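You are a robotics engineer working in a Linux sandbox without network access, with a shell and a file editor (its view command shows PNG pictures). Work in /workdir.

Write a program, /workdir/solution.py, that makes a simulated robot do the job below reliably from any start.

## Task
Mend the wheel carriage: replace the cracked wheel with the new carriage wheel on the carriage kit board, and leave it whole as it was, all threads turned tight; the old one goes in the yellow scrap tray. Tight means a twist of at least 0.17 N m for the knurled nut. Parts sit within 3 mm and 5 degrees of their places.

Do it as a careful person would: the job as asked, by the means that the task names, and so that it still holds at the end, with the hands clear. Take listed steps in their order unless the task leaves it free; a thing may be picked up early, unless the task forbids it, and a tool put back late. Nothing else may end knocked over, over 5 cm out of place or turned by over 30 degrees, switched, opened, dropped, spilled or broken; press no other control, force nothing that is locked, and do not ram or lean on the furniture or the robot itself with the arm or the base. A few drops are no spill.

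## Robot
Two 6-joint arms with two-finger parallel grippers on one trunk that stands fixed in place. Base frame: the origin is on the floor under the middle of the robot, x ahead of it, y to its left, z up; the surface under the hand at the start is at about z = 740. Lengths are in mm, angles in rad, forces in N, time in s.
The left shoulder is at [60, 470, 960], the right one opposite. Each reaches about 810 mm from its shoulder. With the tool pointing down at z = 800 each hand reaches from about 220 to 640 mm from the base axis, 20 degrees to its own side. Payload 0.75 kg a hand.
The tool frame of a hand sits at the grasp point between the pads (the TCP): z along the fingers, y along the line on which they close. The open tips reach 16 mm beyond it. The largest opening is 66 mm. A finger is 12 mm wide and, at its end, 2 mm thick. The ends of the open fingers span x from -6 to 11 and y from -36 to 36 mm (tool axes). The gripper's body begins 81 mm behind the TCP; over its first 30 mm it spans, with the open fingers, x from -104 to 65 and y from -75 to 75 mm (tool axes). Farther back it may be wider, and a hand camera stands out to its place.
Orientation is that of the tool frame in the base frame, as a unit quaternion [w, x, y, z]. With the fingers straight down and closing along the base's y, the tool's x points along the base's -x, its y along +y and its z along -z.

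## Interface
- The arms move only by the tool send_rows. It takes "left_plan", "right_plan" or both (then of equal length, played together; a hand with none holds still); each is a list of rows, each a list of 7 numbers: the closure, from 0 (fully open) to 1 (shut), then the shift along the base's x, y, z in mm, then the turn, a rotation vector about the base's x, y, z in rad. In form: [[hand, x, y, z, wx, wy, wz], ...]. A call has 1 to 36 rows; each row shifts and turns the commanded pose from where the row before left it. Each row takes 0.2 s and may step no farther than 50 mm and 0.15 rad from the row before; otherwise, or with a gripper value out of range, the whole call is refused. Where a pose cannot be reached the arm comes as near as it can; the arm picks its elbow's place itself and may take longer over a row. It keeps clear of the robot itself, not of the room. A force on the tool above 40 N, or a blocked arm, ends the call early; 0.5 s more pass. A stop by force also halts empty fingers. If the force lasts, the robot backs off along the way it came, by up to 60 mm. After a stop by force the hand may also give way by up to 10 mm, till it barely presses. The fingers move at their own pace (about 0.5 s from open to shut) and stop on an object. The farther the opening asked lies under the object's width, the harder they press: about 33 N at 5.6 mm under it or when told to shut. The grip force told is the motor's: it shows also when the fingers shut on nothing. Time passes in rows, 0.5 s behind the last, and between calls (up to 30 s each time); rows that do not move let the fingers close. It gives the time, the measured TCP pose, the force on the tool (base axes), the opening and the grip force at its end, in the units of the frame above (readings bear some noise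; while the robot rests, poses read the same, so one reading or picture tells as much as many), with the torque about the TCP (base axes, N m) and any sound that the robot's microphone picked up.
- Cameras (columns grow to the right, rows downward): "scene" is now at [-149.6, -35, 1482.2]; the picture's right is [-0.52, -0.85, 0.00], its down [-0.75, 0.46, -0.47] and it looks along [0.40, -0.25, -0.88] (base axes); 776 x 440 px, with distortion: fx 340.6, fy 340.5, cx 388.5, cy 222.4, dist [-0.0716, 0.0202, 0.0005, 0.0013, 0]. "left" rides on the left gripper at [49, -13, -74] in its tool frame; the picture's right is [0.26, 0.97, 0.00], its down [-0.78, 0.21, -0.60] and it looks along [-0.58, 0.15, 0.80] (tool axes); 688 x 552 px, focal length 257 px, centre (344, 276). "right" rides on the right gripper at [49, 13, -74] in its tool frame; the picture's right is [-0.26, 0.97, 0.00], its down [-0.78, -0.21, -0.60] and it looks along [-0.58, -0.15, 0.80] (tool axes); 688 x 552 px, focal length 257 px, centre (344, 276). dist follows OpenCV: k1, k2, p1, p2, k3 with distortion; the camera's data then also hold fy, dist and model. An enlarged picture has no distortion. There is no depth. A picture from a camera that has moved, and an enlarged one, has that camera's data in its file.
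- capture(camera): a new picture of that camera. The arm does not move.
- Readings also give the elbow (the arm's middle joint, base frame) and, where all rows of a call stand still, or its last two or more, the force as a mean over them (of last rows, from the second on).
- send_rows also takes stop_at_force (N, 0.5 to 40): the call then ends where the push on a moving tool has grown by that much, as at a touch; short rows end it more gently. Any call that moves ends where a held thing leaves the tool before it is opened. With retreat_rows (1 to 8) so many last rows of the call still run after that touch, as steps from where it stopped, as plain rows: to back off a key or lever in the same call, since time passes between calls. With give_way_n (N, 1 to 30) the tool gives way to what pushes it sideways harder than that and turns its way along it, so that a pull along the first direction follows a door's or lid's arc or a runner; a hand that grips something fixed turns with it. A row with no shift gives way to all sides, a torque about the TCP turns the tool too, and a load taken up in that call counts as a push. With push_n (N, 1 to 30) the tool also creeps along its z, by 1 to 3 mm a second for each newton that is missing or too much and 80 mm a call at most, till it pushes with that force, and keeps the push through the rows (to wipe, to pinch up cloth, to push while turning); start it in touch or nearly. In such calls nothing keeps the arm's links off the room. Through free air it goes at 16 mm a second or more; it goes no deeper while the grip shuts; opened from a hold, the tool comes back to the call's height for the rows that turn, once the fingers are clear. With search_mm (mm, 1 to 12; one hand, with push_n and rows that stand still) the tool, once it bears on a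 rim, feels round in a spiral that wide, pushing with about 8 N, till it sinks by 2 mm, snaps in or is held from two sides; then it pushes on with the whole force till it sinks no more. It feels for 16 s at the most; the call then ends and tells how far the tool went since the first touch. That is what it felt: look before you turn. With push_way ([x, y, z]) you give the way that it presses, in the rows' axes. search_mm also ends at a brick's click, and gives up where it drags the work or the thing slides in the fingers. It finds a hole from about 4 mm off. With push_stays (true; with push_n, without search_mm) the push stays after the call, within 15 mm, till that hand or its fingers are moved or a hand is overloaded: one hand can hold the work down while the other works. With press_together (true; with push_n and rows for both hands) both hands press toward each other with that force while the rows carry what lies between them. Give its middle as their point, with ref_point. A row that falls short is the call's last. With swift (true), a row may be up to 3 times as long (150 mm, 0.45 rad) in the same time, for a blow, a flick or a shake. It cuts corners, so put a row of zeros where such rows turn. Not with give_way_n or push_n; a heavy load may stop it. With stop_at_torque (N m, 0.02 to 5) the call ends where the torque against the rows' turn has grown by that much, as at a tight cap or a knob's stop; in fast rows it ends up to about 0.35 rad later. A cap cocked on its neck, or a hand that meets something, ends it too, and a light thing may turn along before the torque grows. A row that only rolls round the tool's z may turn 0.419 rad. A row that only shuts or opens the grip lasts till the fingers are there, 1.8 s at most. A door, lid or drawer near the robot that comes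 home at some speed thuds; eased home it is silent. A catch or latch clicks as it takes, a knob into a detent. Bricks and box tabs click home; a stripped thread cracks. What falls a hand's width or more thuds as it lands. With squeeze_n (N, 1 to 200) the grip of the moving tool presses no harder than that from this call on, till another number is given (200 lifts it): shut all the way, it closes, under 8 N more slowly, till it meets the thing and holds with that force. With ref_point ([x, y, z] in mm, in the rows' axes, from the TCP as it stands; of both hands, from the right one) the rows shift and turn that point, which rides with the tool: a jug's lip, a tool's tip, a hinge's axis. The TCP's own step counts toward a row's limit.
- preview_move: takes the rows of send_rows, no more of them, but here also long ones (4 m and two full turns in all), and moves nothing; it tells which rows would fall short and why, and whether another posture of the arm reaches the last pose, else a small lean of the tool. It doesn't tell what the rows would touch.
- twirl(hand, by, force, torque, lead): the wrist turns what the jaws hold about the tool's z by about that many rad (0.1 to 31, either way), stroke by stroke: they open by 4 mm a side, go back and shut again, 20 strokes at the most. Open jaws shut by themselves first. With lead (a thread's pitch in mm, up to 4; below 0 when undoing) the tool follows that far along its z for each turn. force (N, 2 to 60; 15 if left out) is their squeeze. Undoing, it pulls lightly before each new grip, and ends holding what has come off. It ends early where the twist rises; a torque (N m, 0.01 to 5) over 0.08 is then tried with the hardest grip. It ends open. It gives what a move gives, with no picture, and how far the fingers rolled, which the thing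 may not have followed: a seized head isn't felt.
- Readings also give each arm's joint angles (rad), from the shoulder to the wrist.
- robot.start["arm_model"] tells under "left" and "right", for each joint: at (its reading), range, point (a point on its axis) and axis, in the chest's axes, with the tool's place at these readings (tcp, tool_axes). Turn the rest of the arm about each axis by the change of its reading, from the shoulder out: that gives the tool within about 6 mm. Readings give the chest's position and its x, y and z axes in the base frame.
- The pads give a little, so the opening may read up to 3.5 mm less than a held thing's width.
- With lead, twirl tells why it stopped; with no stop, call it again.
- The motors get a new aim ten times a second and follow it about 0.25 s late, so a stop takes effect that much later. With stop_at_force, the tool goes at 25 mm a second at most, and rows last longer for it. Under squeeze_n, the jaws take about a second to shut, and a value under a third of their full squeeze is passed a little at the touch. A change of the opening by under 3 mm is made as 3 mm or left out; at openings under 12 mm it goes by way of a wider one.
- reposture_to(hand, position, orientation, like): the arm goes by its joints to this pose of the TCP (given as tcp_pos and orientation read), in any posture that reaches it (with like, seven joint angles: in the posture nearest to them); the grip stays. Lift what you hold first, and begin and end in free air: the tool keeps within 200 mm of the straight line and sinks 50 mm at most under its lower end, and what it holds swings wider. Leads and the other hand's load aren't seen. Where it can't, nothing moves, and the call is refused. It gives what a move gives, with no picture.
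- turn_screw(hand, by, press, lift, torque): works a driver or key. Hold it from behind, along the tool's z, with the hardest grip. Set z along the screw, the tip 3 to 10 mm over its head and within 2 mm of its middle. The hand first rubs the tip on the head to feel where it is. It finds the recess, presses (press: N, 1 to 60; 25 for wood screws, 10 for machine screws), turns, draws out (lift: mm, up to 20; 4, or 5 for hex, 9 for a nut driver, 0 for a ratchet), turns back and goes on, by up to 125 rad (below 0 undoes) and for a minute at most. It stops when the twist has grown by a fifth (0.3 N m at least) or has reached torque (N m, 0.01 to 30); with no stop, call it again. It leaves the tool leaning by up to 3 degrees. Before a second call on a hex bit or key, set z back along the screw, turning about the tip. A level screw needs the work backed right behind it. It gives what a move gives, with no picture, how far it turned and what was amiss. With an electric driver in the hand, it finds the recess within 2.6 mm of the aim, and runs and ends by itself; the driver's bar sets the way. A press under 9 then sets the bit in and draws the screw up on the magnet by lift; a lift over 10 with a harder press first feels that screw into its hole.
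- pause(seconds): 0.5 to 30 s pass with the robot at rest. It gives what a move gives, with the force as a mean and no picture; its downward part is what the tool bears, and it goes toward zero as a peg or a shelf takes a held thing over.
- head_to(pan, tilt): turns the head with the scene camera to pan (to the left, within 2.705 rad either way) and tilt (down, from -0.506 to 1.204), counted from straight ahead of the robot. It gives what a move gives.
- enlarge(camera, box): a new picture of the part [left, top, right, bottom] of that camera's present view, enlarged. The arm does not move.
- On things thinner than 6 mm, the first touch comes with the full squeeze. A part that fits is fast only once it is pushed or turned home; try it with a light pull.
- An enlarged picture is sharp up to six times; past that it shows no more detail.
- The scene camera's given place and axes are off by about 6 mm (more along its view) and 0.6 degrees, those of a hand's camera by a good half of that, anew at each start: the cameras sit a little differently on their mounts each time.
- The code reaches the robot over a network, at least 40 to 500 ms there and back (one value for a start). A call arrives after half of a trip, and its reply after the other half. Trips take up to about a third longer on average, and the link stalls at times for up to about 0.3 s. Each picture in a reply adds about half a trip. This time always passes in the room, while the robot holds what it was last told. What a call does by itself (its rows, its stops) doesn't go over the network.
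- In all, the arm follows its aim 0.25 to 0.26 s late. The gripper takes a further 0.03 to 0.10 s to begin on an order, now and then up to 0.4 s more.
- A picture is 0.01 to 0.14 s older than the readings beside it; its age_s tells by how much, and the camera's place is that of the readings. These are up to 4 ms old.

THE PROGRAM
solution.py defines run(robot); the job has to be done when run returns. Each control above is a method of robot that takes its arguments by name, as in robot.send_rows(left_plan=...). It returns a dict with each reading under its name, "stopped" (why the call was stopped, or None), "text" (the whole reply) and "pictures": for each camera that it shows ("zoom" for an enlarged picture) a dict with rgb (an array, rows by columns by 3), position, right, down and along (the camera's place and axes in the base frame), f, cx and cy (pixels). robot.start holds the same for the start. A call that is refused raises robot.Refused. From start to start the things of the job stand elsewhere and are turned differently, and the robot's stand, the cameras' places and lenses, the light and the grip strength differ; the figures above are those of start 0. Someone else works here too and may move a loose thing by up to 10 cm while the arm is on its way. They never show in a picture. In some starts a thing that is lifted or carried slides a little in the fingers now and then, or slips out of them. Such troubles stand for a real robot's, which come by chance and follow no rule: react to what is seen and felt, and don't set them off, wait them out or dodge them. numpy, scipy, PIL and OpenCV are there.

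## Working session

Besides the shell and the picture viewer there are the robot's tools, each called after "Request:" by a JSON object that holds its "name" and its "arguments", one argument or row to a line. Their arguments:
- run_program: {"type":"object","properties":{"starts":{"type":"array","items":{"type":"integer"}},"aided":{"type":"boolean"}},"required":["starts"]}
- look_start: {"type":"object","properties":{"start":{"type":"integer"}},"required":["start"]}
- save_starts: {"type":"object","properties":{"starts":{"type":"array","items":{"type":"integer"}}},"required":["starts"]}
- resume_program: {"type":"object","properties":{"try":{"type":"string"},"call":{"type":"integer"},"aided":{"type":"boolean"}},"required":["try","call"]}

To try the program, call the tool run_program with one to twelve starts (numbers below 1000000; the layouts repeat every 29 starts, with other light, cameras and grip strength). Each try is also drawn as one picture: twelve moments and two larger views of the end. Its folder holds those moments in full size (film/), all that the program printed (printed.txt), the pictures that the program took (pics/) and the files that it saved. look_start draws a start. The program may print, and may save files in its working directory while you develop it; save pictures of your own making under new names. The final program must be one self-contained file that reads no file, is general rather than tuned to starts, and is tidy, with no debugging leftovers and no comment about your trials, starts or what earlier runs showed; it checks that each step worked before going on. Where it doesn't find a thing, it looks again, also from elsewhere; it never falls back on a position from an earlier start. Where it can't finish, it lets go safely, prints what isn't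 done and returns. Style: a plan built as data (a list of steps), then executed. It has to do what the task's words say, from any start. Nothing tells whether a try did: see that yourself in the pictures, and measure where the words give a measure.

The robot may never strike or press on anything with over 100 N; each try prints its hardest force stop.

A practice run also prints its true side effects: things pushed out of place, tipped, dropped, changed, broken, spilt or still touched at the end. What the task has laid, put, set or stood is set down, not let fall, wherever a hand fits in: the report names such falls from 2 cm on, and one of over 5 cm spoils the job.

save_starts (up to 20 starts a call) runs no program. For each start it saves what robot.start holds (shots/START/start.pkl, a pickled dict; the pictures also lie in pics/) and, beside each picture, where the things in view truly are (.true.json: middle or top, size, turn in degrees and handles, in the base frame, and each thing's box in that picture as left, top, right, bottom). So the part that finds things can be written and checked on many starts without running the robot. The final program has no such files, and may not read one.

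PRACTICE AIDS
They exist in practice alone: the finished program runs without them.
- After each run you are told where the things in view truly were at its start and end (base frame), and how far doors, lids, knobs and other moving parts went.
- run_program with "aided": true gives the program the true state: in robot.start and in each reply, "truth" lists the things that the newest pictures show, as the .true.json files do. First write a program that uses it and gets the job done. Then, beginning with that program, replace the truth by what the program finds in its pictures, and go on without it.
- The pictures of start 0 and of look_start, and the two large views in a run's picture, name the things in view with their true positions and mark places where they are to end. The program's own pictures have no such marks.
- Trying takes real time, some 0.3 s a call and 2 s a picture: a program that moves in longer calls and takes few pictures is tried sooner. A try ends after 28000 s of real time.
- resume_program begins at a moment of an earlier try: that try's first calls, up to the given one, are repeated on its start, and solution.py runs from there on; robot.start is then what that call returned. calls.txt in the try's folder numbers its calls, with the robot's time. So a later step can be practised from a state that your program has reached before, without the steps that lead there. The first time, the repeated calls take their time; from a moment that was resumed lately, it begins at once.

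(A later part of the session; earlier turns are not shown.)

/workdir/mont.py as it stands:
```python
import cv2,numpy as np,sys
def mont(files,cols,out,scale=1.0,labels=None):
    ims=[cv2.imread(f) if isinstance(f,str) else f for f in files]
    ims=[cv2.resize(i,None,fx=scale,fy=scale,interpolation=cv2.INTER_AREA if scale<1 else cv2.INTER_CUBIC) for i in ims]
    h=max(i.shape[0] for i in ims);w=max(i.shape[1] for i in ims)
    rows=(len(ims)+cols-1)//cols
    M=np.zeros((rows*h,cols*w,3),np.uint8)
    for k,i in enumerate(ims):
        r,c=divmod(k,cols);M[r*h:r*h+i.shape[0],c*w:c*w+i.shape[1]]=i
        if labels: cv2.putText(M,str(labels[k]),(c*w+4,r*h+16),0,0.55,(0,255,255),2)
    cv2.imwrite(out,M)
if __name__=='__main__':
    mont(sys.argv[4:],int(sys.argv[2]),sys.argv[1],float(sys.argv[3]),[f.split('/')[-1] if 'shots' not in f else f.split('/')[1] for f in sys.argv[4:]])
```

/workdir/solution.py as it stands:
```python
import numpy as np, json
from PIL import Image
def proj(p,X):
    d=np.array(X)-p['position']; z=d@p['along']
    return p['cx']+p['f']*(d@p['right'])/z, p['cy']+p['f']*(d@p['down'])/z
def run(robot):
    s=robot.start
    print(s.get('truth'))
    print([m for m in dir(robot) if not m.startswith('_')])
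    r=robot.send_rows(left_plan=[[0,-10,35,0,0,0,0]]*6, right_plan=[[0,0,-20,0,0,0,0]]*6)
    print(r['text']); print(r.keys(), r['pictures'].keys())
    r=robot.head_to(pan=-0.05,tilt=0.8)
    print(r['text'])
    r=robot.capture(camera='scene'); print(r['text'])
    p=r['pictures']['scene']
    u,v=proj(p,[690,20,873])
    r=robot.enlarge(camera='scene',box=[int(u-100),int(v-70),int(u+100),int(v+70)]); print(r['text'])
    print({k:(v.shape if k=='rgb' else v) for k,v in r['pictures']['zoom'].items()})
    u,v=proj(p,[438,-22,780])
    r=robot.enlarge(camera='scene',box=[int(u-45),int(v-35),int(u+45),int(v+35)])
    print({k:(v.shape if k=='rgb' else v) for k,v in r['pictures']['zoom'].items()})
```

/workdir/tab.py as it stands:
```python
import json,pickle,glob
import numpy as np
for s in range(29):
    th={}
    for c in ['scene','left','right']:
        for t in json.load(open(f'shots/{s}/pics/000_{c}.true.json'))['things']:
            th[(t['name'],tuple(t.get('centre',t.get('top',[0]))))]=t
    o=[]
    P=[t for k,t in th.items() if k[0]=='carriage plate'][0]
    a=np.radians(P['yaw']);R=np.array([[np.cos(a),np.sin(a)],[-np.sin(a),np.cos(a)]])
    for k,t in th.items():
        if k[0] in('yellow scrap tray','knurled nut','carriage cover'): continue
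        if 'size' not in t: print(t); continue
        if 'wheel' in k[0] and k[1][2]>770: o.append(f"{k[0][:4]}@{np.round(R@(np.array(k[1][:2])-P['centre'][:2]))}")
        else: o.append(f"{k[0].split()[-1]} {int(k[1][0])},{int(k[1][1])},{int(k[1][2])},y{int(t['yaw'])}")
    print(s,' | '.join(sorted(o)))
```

Request:
{"name": "run_program", "arguments": {
  "starts": [0],
  "aided": true
}}

```text
start 0: the program ran to its end; ended at 5 s after 5 calls; force stops 0; side effects: none; picture: runs/003_start0/film.png
truly, at the start (base frame, mm): carriage plate middle [438.0, -22.0, 776.0], turned -51.0 degrees; carriage wheel middle [378.0, -207.0, 766.0], turned -88.0 degrees; carriage cover middle [438.0, -22.0, 789.0], turned -51.0 degrees; knurled nut middle [408.0, 16.0, 792.0], turned -51.0 degrees; knurled nut middle [468.0, -59.0, 792.0], turned -51.0 degrees; cracked wheel middle [423.0, -34.0, 772.0], turned -51.0 degrees; yellow scrap tray top [368.0, -298.0, 756.0], turned -124.0 degrees; scrap tray middle [368.0, -298.0, 765.0], turned -124.0 degrees; carriage kit board middle [412.0, -65.0, 752.0], turned -88.0 degrees
truly, at the end (base frame, mm): carriage plate middle [438.0, -22.0, 776.0], turned -51.0 degrees; carriage wheel middle [378.0, -207.0, 766.0], turned -88.0 degrees; carriage cover middle [438.0, -22.0, 789.0], turned -51.0 degrees; knurled nut middle [408.0, 16.0, 792.0], turned -51.0 degrees; knurled nut middle [468.0, -59.0, 792.0], turned -51.0 degrees; cracked wheel middle [423.0, -34.0, 772.0], turned -51.0 degrees; yellow scrap tray top [368.0, -298.0, 756.0], turned -124.0 degrees; scrap tray middle [368.0, -298.0, 765.0], turned -124.0 degrees; carriage kit board middle [412.0, -65.0, 752.0], turned -88.0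 degrees
ce: 0.0
left_joint angles: [0.895, -0.312, 0.0, 1.89, 0.0, 1.574, 0.89]
left_elbow: [38.0, 498.0, 1264.0]
right_tcp_pos: [336.6, -369.2, 1056.1]
right_orientation: [-0.008, 0.0, 1.0, -0.003]
right_wrist_force: [4.1, 2.4, 2.1]
right_torque: [0.05, -0.06, -0.07]
right_finger_gap: 65.9
right_grip_force: 0.0
right_joint angles: [0.351, -0.201, 0.0, 1.806, -0.002, 1.557, 0.349]
right_elbow: [57.9, -471.0, 1266.0]
left joints allow a turn about the tool's z of: [3.84, -2.094]
right joints allow a turn about the tool's z of: [2.618, -3.316]
chest position: [0.1, -0.1, 960.0]
chest axes: [[1.0, 0.0, 0.0], [0.0, 1.0, 0.0], [0.0, 0.0, 1.0]]
head pan, tilt: [-0.548, 1.08]
dict_keys(['stopped', 'text', 'time_s', 'left_tcp_pos', 'left_orientation', 'left_wrist_force', 'left_torque', 'left_finger_gap', 'left_grip_force', 'left_joint angles', 'left_elbow', 'right_tcp_pos', 'right_orientation', 'right_wrist_force', 'right_torque', 'right_finger_gap', 'right_grip_force', 'right_joint angles', 'right_elbow', "left joints allow a turn about the tool's z of", "right joints allow a turn about the tool's z of", 'chest position', 'chest axes', 'head pan, tilt', 'truth', 'pictures']) dict_keys([])
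time_s: 3.6
left_tcp_pos: [223.4, 266.3, 1061.2]
left_orientation: [-0.004, 0.002, 1.0, 0.005]
left_wrist_force: [2.3, -3.7, 1.4]
left_torque: [0.0, -0.06, 0.05]
left_finger_gap: 65.9
left_grip_force: 0.1
left_joint angles: [0.894, -0.316, 0.0, 1.895, 0.0, 1.574, 0.89]
left_elbow: [37.1, 498.0, 1263.8]
right_tcp_pos: [336.3, -369.4, 1055.9]
right_orientation: [-0.009, 0.0, 1.0, -0.003]
right_wrist_force: [4.0, 1.7, 2.1]
right_torque: [0.08, -0.06, -0.07]
right_finger_gap: 65.9
right_grip_force: 0.0
right_joint angles: [0.351, -0.202, 0.0, 1.806, -0.002, 1.557, 0.349]
right_elbow: [57.9, -471.0, 1266.0]
chest position: [0.1, -0.1, 960.0]
chest axes: [[1.0, 0.0, 0.0], [0.0, 1.0, 0.0], [0.0, 0.0, 1.0]]
head pan, tilt: [-0.051, 0.799]
taken
3.11 times; it has an f, cx and cy of its own
{'position': array([-122.3,   -4.2, 1503.8]), 'right': array([-0.0497, -0.9988,  0.    ]), 'down': array([-0.7156,  0.0356, -0.6976]), 'along': array([ 0.6967, -0.0347, -0.7165]), 'f': 1057.9, 'cx': 460.3, 'cy': 371.7, 'age_s': 0.101, 'rgb': (443, 776, 3)}
{'position': array([-122.3,   -4.2, 1503.8]), 'right': array([-0.0497, -0.9988,  0.    ]), 'down': array([-0.7156,  0.0356, -0.6976]), 'along': array([ 0.6967, -0.0347, -0.7165]), 'f': 2140.6, 'cx': 416.8, 'cy': -22.5, 'age_s': 0.116, 'rgb': (443, 776, 3)}
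```

```bash
cd /workdir; ls -R runs/003_start0; cat runs/003_start0/calls.txt; head -c 3500 runs/003_start0/printed.txt; cp runs/003_start0/pics/*zoom*.png v/ ; python3 mont.py v/a.png 1 1.6 runs/003_start0/pics/*zoom*.png
```

```text
runs/003_start0:
calls.txt
film
film.png
pics
printed.txt
solution.py

runs/003_start0/film:
00_0s.png
01_0s.png
02_0s.png
03_4s.png
04_4s.png
05_4s.png
06_4s.png
07_4s.png
08_4s.png
09_5s.png
10_5s.png
11_5s.png

runs/003_start0/pics:
000_left.json
000_left.png
000_right.json
000_right.png
000_scene.json
000_scene.png
003_scene.json
003_scene.png
004_zoom.json
004_zoom.png
005_zoom.json
005_zoom.png
1 1.9 s send_rows
2 3.6 s head_to
3 3.9 s capture
4 4.4 s enlarge
5 4.8 s enlarge
[{'name': 'carriage plate', 'centre': [438.0, -22.0, 776.0], 'size': [124.0, 68.0, 48.0], 'yaw': -51.0, 'tilt': 0, 'foot_top_z': [752.0, 800.0]}, {'name': 'carriage wheel', 'centre': [378.0, -207.0, 766.0], 'size': [24.0, 24.0, 11.0], 'yaw': -88.0, 'tilt': 0, 'foot_top_z': [760.0, 771.0]}, {'name': 'carriage cover', 'centre': [438.0, -22.0, 789.0], 'size': [120.0, 52.0, 21.0], 'yaw': -51.0, 'tilt': 0, 'foot_top_z': [779.0, 800.0]}, {'name': 'knurled nut', 'centre': [408.0, 16.0, 792.0], 'size': [24.0, 24.0, 14.0], 'yaw': -51.0, 'tilt': 0, 'foot_top_z': [785.0, 799.0]}, {'name': 'knurled nut', 'centre': [468.0, -59.0, 792.0], 'size': [24.0, 24.0, 14.0], 'yaw': -51.0, 'tilt': 0, 'foot_top_z': [785.0, 799.0]}, {'name': 'cracked wheel', 'centre': [423.0, -34.0, 772.0], 'size': [24.0, 24.0, 11.0], 'yaw': -51.0, 'tilt': 0, 'foot_top_z': [767.0, 778.0]}, {'name': 'yellow scrap tray', 'top': [368.0, -298.0, 756.0], 'size': [80.0, 70.0], 'yaw': -124.0}, {'name': 'scrap tray', 'centre': [368.0, -298.0, 765.0], 'size': [90.0, 80.0, 26.0], 'yaw': -124.0, 'tilt': 0, 'foot_top_z':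 [752.0, 778.0]}, {'name': 'carriage kit board', 'centre': [412.0, -65.0, 752.0], 'size': [660.0, 280.0, 25.0], 'yaw': -88.0, 'tilt': 0, 'foot_top_z': [740.0, 765.0]}]
['Refused', 'start']
time_s: 1.9
left_tcp_pos: [224.2, 265.3, 1061.8]
left_orientation: [-0.004, 0.002, 1.0, 0.004]
left_wrist_force: [2.0, -3.1, 1.5]
left_torque: [-0.02, -0.1, 0.07]
left_finger_gap: 65.9
left_grip_force: 0.0
left_joint angles: [0.895, -0.312, 0.0, 1.89, 0.0, 1.574, 0.89]
left_elbow: [38.0, 498.0, 1264.0]
right_tcp_pos: [336.6, -369.2, 1056.1]
right_orientation: [-0.008, 0.0, 1.0, -0.003]
right_wrist_force: [4.1, 2.4, 2.1]
right_torque: [0.05, -0.06, -0.07]
right_finger_gap: 65.9
right_grip_force: 0.0
right_joint angles: [0.351, -0.201, 0.0, 1.806, -0.002, 1.557, 0.349]
right_elbow: [57.9, -471.0, 1266.0]
left joints allow a turn about the tool's z of: [3.84, -2.094]
right joints allow a turn about the tool's z of: [2.618, -3.316]
chest position: [0.1, -0.1, 960.0]
chest axes: [[1.0, 0.0, 0.0], [0.0, 1.0, 0.0], [0.0, 0.0, 1.0]]
head pan, tilt: [-0.548, 1.08]
dict_keys(['stopped', 'text', 'time_s', 'left_tcp_pos', 'left_orientation', 'left_wrist_force', 'left_torque', 'left_finger_gap', 'left_grip_force', 'left_joint angles', 'left_elbow', 'right_tcp_pos', 'right_orientation', 'right_wrist_force', 'right_torque', 'right_finger_gap', 'right_grip_force', 'right_joint angles', 'right_elbow', "left joints allow a turn about the tool's z of", "right joints allow a turn about the tool's z of", 'chest position', 'chest axes', 'head pan, tilt', 'truth', 'pictures']) dict_keys([])
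time_s: 3.6
left_tcp_pos: [223.4, 266.3, 1061.2]
left_orientation: [-0.004, 0.002, 1.0, 0.005]
left_wrist_force: [2.3, -3.7, 1.4]
left_torque: [0.0, -0.06, 0.05]
left_finger_gap: 65.9
left_grip_force: 0.1
left_joint angles: [0.894, -0.316, 0.0, 1.895, 0.0, 1.574, 0.89]
left_elbow: [37.1, 498.0, 1263.8]
right_tcp_pos: [336.3, -369.4, 1055.9]
right_orientation: [-0.009, 0.0, 1.0, -0.003]
right_wrist_force: [4.0, 1.7, 2.1]
right_torque: [0.08, -0.06, -0.07]
right_finger_gap: 65.9
right_grip_force: 0.0
right_joint angles: [0.351, -0.202, 0.0, 1.806, -0.002, 1.557, 0.349]
right_elbow: [57.9, -471.0, 1266.0]
chest position: [0.1, -0.1, 960.0]
chest axes: [[1.0, 0.0, 0.0], [0.0, 1.0, 0.0], [0.0, 0.0, 1.0]]
head pan, tilt: [-0.051, 0.799]
taken
3.11 times; it has an f, cx and cy of its own
{'position': array([-122.3,   -4.2, 1503.8])
```

View /workdir/v/a.png

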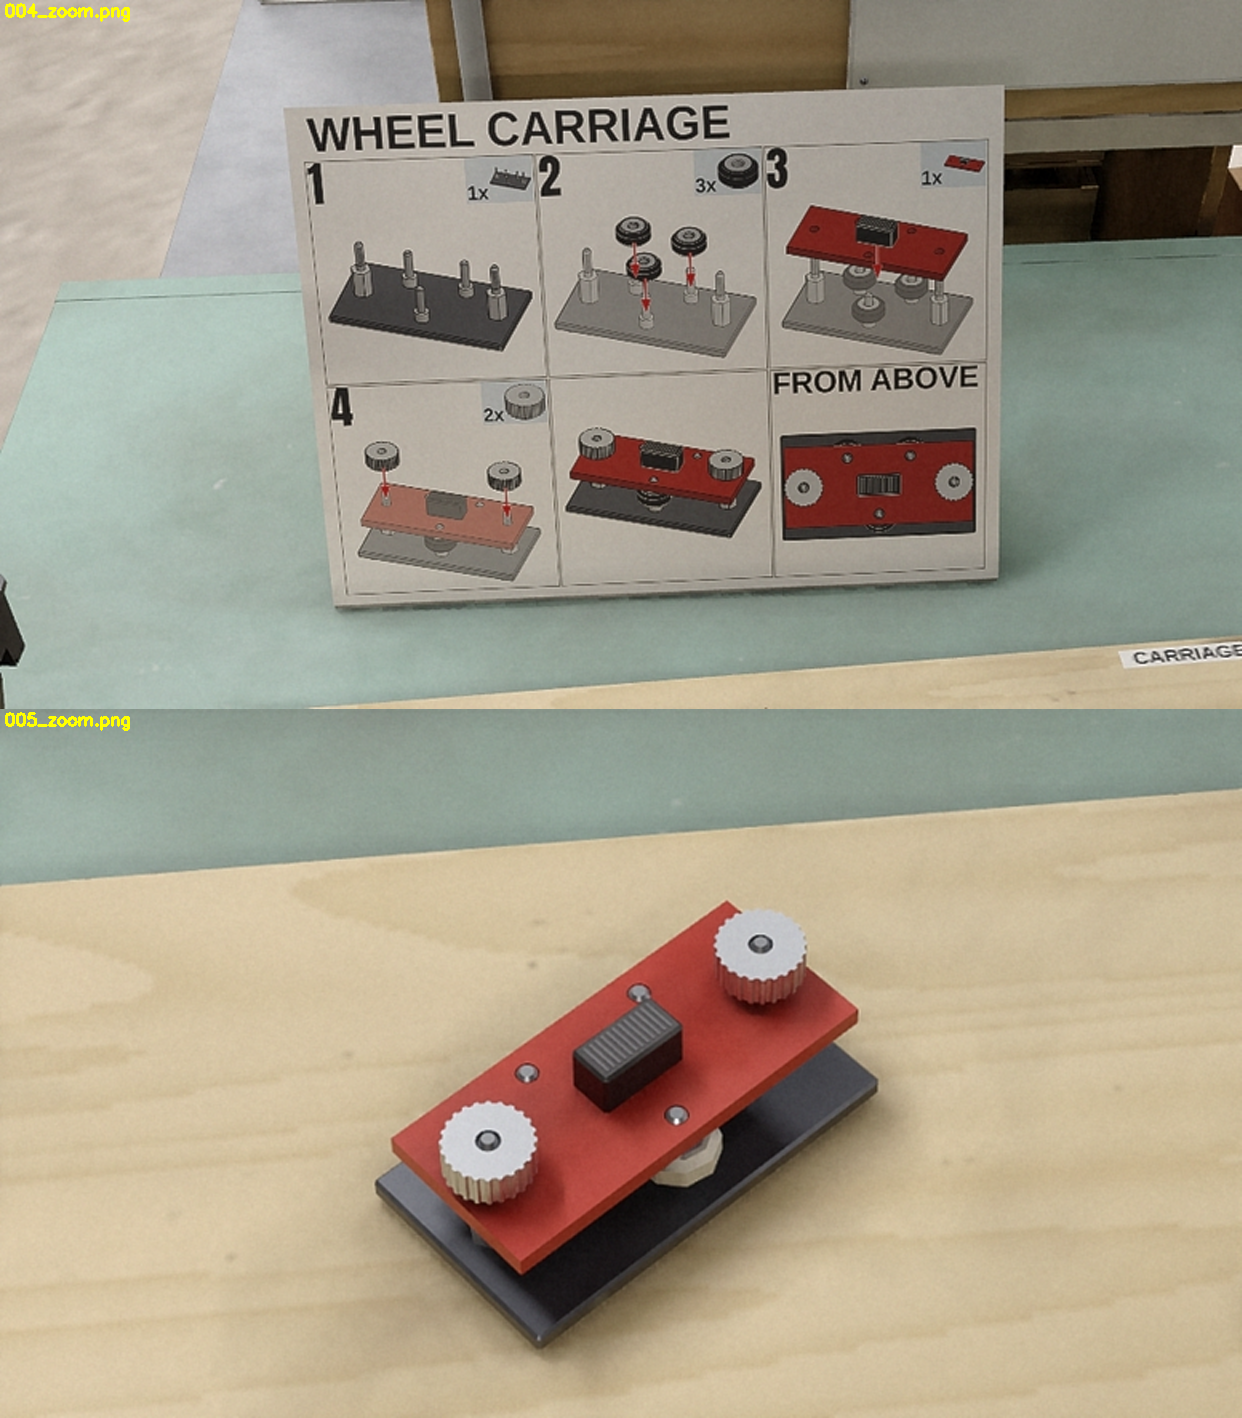

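View /workdir/runs/003_start0/film.png

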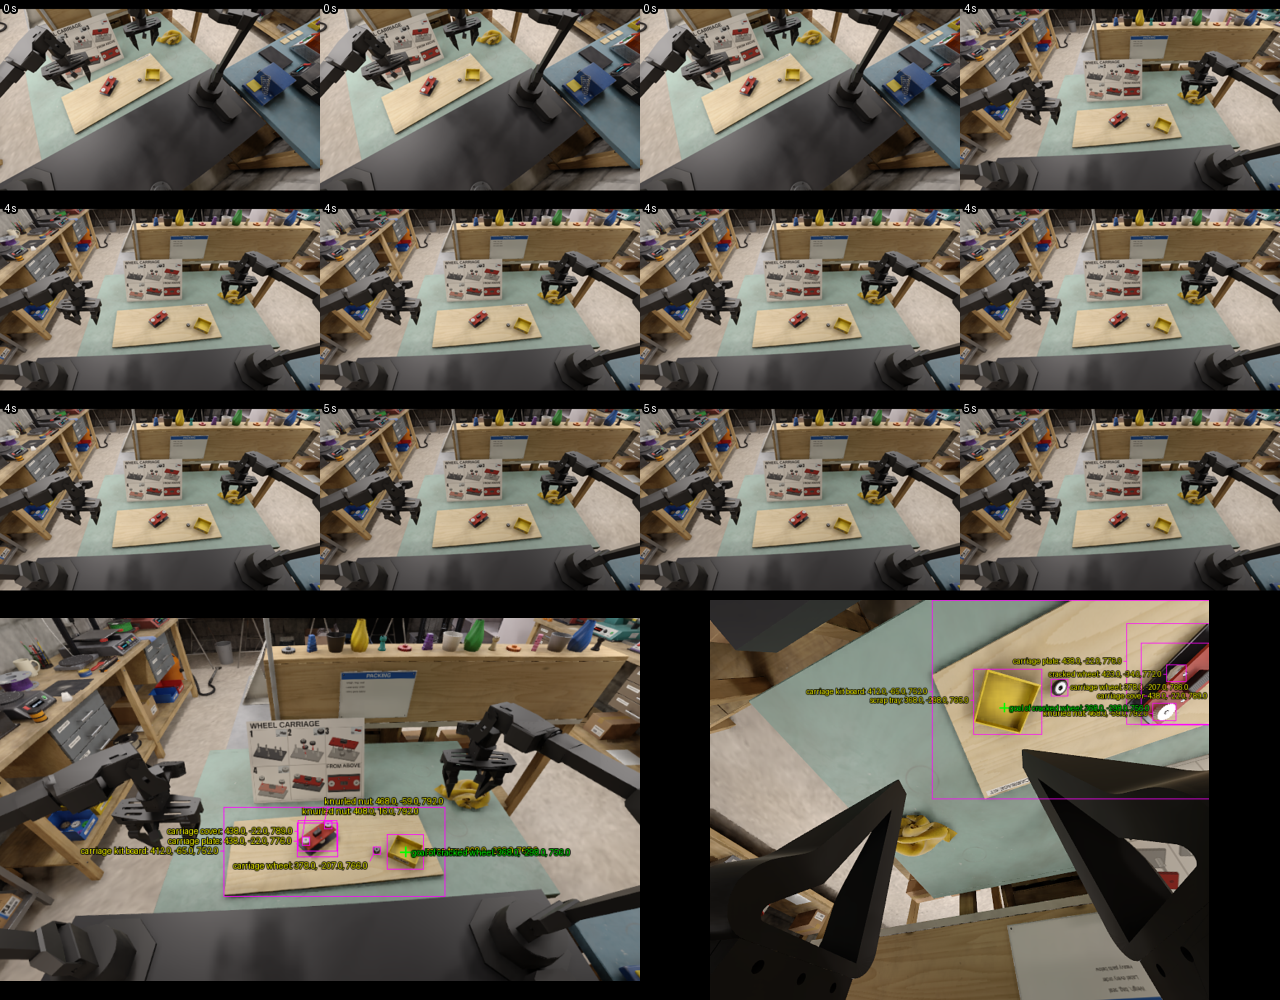

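```bash
cd /workdir
cat > devlib.py <<'E'
import numpy as np, pickle, time
from scipy.spatial.transform import Rotation as Rot
np.set_printoptions(precision=2,suppress=True,linewidth=200)
def q2R(q): return Rot.from_quat([q[1],q[2],q[3],q[0]]).as_matrix()
def down(yaw):
    return Rot.from_euler('z',yaw).as_matrix()@np.diag([-1.,1,-1])
class Dev:
    def __init__(s,robot):
        s.robot=robot; s.r=robot.start; s.log=[]; s.g={'left':0,'right':0}
        s.cmd={h:s.pose(h) for h in('left','right')}
        s.truth=robot.start.get('truth')
        s.n=0
    def pose(s,h): return np.array(s.r[h+'_tcp_pos']),q2R(s.r[h+'_orientation'])
    def call(s,name,tag='',**k):
        r=getattr(s.robot,name)(**k); s.n+=1
        if 'left_tcp_pos' in r: s.r=r
        e={a:b for a,b in r.items() if a!='pictures'}
        e['pics']={c:{a:b for a,b in p.items() if a!='rgb'} for c,p in r.get('pictures',{}).items()}
        e['call']=name;e['n']=s.n;e['tag']=tag;e['args']=k;e['last']={a:b for a,b in s.r.items() if a not in('pictures','arm_model')}; e['cmd']=dict(s.cmd)
        s.log.append(e)
        return r
    def save(s): pickle.dump(s.log,open('log.pkl','wb'))
    def show(s,h,tag=''):
        p,R=s.pose(h);c,C=s.cmd[h];r=s.r
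        print(s.n,tag,'t',r['time_s'],h[0],'p',p,'p-cmd',p-c,'rot',np.degrees(Rot.from_matrix(R@C.T).as_rotvec()),'F',r[h+'_wrist_force'],'T',r[h+'_torque'],'gap',r[h+'_finger_gap'],r[h+'_grip_force'],r['stopped'] or '')
    def extra(s,r):
        keys=('time_s','left_','right_','left joints','right joints','chest','head')
        print('   TXT:',' | '.join(l for l in r['text'].split('\n') if not l.startswith(keys)))
    def go(s,h,p=None,R=None,g=None,step=25,rstep=0.12,hold=1,tag='',**k):
        c,C=s.cmd[h]
        p=c if p is None else np.array(p,float); R=C if R is None else R
        if g is not None: s.g[h]=g
        d=p-c; w=Rot.from_matrix(R@C.T).as_rotvec()
        n=int(max(1,np.ceil(np.linalg.norm(d)/step),np.ceil(np.linalg.norm(w)/rstep)))
        rows=[[s.g[h],*(d/n),*(w/n)]]*n+[[s.g[h],0,0,0,0,0,0]]*hold
        rows=[[float(x) for x in r] for r in rows]
        s.cmd[h]=(p,R)
        for i in range(0,len(rows),36):
            r=s.call('send_rows',tag,**{h+'_plan':rows[i:i+36]},**k)
            if r['stopped']: break
        s.show(h,tag)
        if r['stopped']: s.extra(r)
        return r
    def thing(s,name):
        return [t for t in s.truth if t['name']==name]
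def proj(p,X):
    d=np.array(X)-p['position']; z=d@p['along']
    return p['cx']+p['f']*(d@p['right'])/z, p['cy']+p['f']*(d@p['down'])/z
E
cat > e1.py <<'E'
def run(robot):
    d=Dev(robot)
    P=d.thing('carriage plate')[0]; c=np.array(P['centre']); yaw=np.radians(P['yaw'])
    d.go('left',[250,330,1050])
    h='right'
    R=down(yaw+np.pi/2)
    for z in (950,900,860,830):
        d.go(h,[c[0],c[1],z],R,hold=3)
        r=d.call('capture',camera=h)
        if z in(860,830):
            d.call('enlarge',camera=h,box=[144,76,544,396])
    r=d.call('capture',camera='scene'); p=r['pictures']['scene']
    u,v=proj(p,[c[0],c[1],820])
    d.call('enlarge',camera='scene',box=[int(u-60),int(v-35),int(u+60),int(v+35)])
    d.go(h,[c[0],c[1],860],R,g=1,hold=3)
    d.call('capture',camera=h)
    d.call('enlarge',camera=h,box=[284,226,404,326])
    d.go(h,g=0.6,hold=3)
    d.call('capture',camera=h)
    d.call('enlarge',camera=h,box=[244,196,444,356])
    W=np.array([t for t in d.thing('carriage wheel') if t['centre'][2]<770][0]['centre'])
    d.go(h,[W[0],W[1],860],down(0),g=0,hold=3)
    d.go(h,[W[0],W[1],810],down(0),hold=3)
    d.call('capture',camera=h)
    d.call('enlarge',camera=h,box=[244,116,444,276])
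    for i in range(8):
        c,C=d.cmd[h]; d.go(h,c+[1,0,0],hold=1)
    for i in range(10):
        c,C=d.cmd[h]; d.go(h,c+[-1,0,0],hold=1)
    d.save()
E
cat devlib.py e1.py > solution.py
```

```text
(no output)
```

Request:
{"name": "run_program", "arguments": {
  "starts": [26],
  "aided": true
}}

```text
start 26: the program ran to its end; ended at 52 s after 41 calls; force stops 0; side effects: none; picture: runs/004_start26/film.png
truly, at the start (base frame, mm): carriage plate middle [376.0, -31.0, 776.0], turned -90.0 degrees; carriage wheel middle [359.0, -176.0, 766.0], turned -86.0 degrees; carriage cover middle [376.0, -31.0, 789.0], turned -90.0 degrees; knurled nut middle [376.0, 17.0, 792.0], turned -90.0 degrees; knurled nut middle [376.0, -79.0, 792.0], turned -90.0 degrees; cracked wheel middle [357.0, -31.0, 772.0], turned -90.0 degrees; yellow scrap tray top [477.0, -155.0, 756.0], turned -87.0 degrees; scrap tray middle [477.0, -155.0, 765.0], turned -87.0 degrees; carriage kit board middle [390.0, -34.0, 752.0], turned -86.0 degrees
truly, at the end (base frame, mm): carriage plate middle [376.0, -31.0, 776.0], turned -90.0 degrees; carriage wheel middle [359.0, -176.0, 766.0], turned -86.0 degrees; carriage cover middle [376.0, -31.0, 789.0], turned -90.0 degrees; knurled nut middle [376.0, 17.0, 792.0], turned -90.0 degrees; knurled nut middle [376.0, -79.0, 792.0], turned -90.0 degrees; cracked wheel middle [357.0, -31.0, 772.0], turned -90.0 degrees; yellow scrap tray top [477.0, -155.0, 756.0], turned -87.0 degrees; scrap tray middle [477.0, -155.0, 765.0], turned -87.0 degrees; carriage kit board middle [390.0, -34.0, 752.0], turned -86.0 degrees; leaflet middle [724.0, -86.0, 873.0], turned -96.0 degrees
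4.6] p-cmd [-1.5  1.4  4.6] rot [ 0.34 -0.46 -0.11] F [0.4, 1.2, 2.7] T [-0.02, 0.03, -0.03] gap 66.0 0.0 
25  t 30.9 r p [ 358.4 -175.   813.3] p-cmd [-2.6  1.   3.3] rot [ 0.23 -0.34  0.  ] F [-1.3, -0.1, 1.8] T [-0.05, 0.02, -0.05] gap 66.0 0.0 
26  t 32.2 r p [ 358.9 -176.1  813. ] p-cmd [-3.1 -0.1  3. ] rot [ 0.11 -0.23 -0.11] F [-2.4, -0.8, 2.7] T [-0.01, -0.01, -0.01] gap 66.0 0.0 
27  t 33.5 r p [ 359.1 -176.5  812.9] p-cmd [-3.9 -0.5  2.9] rot [ 0.11 -0.23 -0.11] F [-3.1, -1.2, 2.3] T [0.02, -0.1, -0.07] gap 66.0 0.1 
28  t 34.8 r p [ 359.2 -177.3  811.2] p-cmd [-4.8 -1.3  1.2] rot [-0.11 -0.11 -0.11] F [-2.9, -2.3, 0.6] T [0.03, -0.06, -0.08] gap 66.0 0.0 
29  t 36.1 r p [ 359.2 -177.8  810.1] p-cmd [-5.8 -1.8  0.1] rot [-0.23  0.   -0.11] F [-4.8, -2.6, 0.2] T [0.02, -0.05, -0.01] gap 66.0 0.1 
30  t 37.4 r p [ 360.3 -178.3  810.2] p-cmd [-5.7 -2.3  0.2] rot [-0.23  0.   -0.11] F [-5.6, -3.3, 0.5] T [0.01, -0.07, 0.0] gap 66.0 0.0 
31  t 38.7 r p [ 360.5 -178.2  810.3] p-cmd [-6.5 -2.2  0.3] rot [-0.23  0.   -0.11] F [-4.8, -3.4, 2.1] T [0.03, -0.06, -0.07] gap 66.0 0.1 
32  t 40.0 r p [ 360.8 -178.1  810.4] p-cmd [-5.2 -2.1  0.4] rot [-0.23  0.   -0.11] F [-4.4, -3.5, 0.8] T [0.02, -0.07, -0.01] gap 66.0 0.0 
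33  t 41.2 r p [ 361.  -178.   810.4] p-cmd [-4.  -2.   0.4] rot [-0.23  0.   -0.11] F [-2.9, -2.2, 0.9] T [0.0, -0.01, -0.03] gap 66.0 0.1 
34  t 42.5 r p [ 361.1 -178.   810.5] p-cmd [-2.9 -2.   0.5] rot [-0.11  0.   -0.11] F [-1.5, -0.8, 0.7] T [-0.03, 0.01, 0.02] gap 66.0 0.1 
35  t 43.8 r p [ 361.5 -177.6  810.4] p-cmd [-1.5 -1.6  0.4] rot [ 0.   -0.11 -0.11] F [0.2, 1.2, 0.3] T [-0.07, 0.03, -0.01] gap 66.0 0.1 
36  t 45.1 r p [ 361.5 -177.7  810.3] p-cmd [-0.5 -1.7  0.3] rot [ 0.   -0.11 -0.11] F [0.8, -0.6, 0.4] T [0.0, -0.08, 0.02] gap 66.0 0.0 
37  t 46.3 r p [ 361.4 -177.7  810.3] p-cmd [ 0.4 -1.7  0.3] rot [-0.11 -0.11 -0.11] F [1.9, 1.8, -0.3] T [0.05, -0.03, 0.03] gap 66.0 0.0 
38  t 47.6 r p [ 361.1 -178.   810.1] p-cmd [ 1.1 -2.   0.1] rot [-0.11 -0.11 -0.11] F [3.0, 1.9, 0.0] T [0.03, 0.03, 0.11] gap 66.0 0.1 
39  t 48.9 r p [ 360.2 -178.8  809.3] p-cmd [ 1.2 -2.8 -0.7] rot [-0.23  0.   -0.23] F [3.9, 2.2, -0.1] T [-0.09, 0.04, 0.11] gap 66.0 0.1 
40  t 50.2 r p [ 358.9 -179.7  808. ] p-cmd [ 0.9 -3.7 -2. ] rot [-0.23  0.11 -0.23] F [4.2, 3.4, -0.5] T [-0.08, 0.05, 0.07] gap 66.0 0.1 
41  t 51.5 r p [ 357.5 -181.   806.8] p-cmd [ 0.5 -5.  -3.2] rot [-0.34  0.23 -0.34] F [5.1, 4.3, -2.3] T [-0.05, 0.03, 0.07] gap 66.0 0.0
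```

```bash
cd /workdir; head -14 runs/004_start26/printed.txt; ls runs/004_start26 runs/004_start26/pics | grep -v json; cd runs/004_start26/pics; python3 /workdir/mont.py /workdir/v/a.png 3 0.95 $(ls *.png | grep -v ^000 | head -6);  python3 /workdir/mont.py /workdir/v/b.png 3 0.9 $(ls *.png | grep -v ^000 | tail -n +8)
```

```text
1  t 3.1 l p [ 250.1  330.9 1057.1] p-cmd [0.1 0.9 7.1] rot [-0.69 -0.23  0.  ] F [2.4, -3.4, 1.6] T [-0.02, -0.01, 0.07] gap 66.0 0.1 
2  t 6.4 r p [374.3 -34.2 945.5] p-cmd [-1.7 -3.2 -4.5] rot [-0.23 -0.11  0.23] F [-2.7, -6.8, -0.7] T [-0.03, 0.05, 0.07] gap 66.0 0.1 
4  t 8.9 r p [375.6 -32.1 901.2] p-cmd [-0.4 -1.1  1.2] rot [ 0.46 -0.46  0.23] F [0.9, 1.5, 2.3] T [-0.04, 0.07, 0.06] gap 66.0 0.1 
6  t 11.3 r p [374.7 -32.8 863.8] p-cmd [-1.3 -1.8  3.8] rot [ 0.46 -0.57  0.23] F [1.9, 1.5, 3.5] T [0.01, 0.1, 0.04] gap 66.0 0.0 
9  t 14.3 r p [375.  -32.4 832.2] p-cmd [-1.  -1.4  2.2] rot [ 0.46 -0.57  0.23] F [1.5, 0.4, 2.3] T [-0.04, 0.01, 0.06] gap 66.0 0.1 
14  t 18.4 r p [371.9 -37.1 843.3] p-cmd [ -4.1  -6.1 -16.7] rot [-1.72  0.92  0.23] F [-0.2, 0.1, -2.8] T [0.08, -0.02, 0.02] gap 0.0 25.0 
17  t 21.5 r p [373.4 -35.5 845.7] p-cmd [ -2.6  -4.5 -14.3] rot [-1.15  0.34  0.34] F [4.1, 5.5, -2.3] T [-0.02, 0.06, 0.0] gap 26.0 0.0 
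20  t 25.3 r p [ 357.2 -175.4  854.9] p-cmd [-1.8  0.6 -5.1] rot [-0.46  0.34 -0.11] F [4.8, 5.5, -2.3] T [-0.08, 0.0, -0.06] gap 66.0 0.1 
21  t 27.2 r p [ 358.8 -174.1  815.1] p-cmd [-0.2  1.9  5.1] rot [ 0.34 -0.57 -0.11] F [0.5, 1.4, 3.1] T [-0.1, 0.03, -0.07] gap 66.0 0.1 
24  t 29.6 r p [ 358.5 -174.6  814.6] p-cmd [-1.5  1.4  4.6] rot [ 0.34 -0.46 -0.11] F [0.4, 1.2, 2.7] T [-0.02, 0.03, -0.03] gap 66.0 0.0 
25  t 30.9 r p [ 358.4 -175.   813.3] p-cmd [-2.6  1.   3.3] rot [ 0.23 -0.34  0.  ] F [-1.3, -0.1, 1.8] T [-0.05, 0.02, -0.05] gap 66.0 0.0 
26  t 32.2 r p [ 358.9 -176.1  813. ] p-cmd [-3.1 -0.1  3. ] rot [ 0.11 -0.23 -0.11] F [-2.4, -0.8, 2.7] T [-0.01, -0.01, -0.01] gap 66.0 0.0 
27  t 33.5 r p [ 359.1 -176.5  812.9] p-cmd [-3.9 -0.5  2.9] rot [ 0.11 -0.23 -0.11] F [-3.1, -1.2, 2.3] T [0.02, -0.1, -0.07] gap 66.0 0.1 
28  t 34.8 r p [ 359.2 -177.3  811.2] p-cmd [-4.8 -1.3  1.2] rot [-0.11 -0.11 -0.11] F [-2.9, -2.3, 0.6] T [0.03, -0.06, -0.08] gap 66.0 0.0 
runs/004_start26:
calls.txt
film
film.png
log.pkl
pics
printed.txt
solution.py

runs/004_start26/pics:
000_left.png
000_right.png
000_scene.png
004_right.png
006_right.png
008_right.png
010_zoom.png
012_right.png
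013_zoom.png
014_scene.png
015_zoom.png
017_right.png
018_zoom.png
021_right.png
022_zoom.png
026_right.png
027_zoom.png
```

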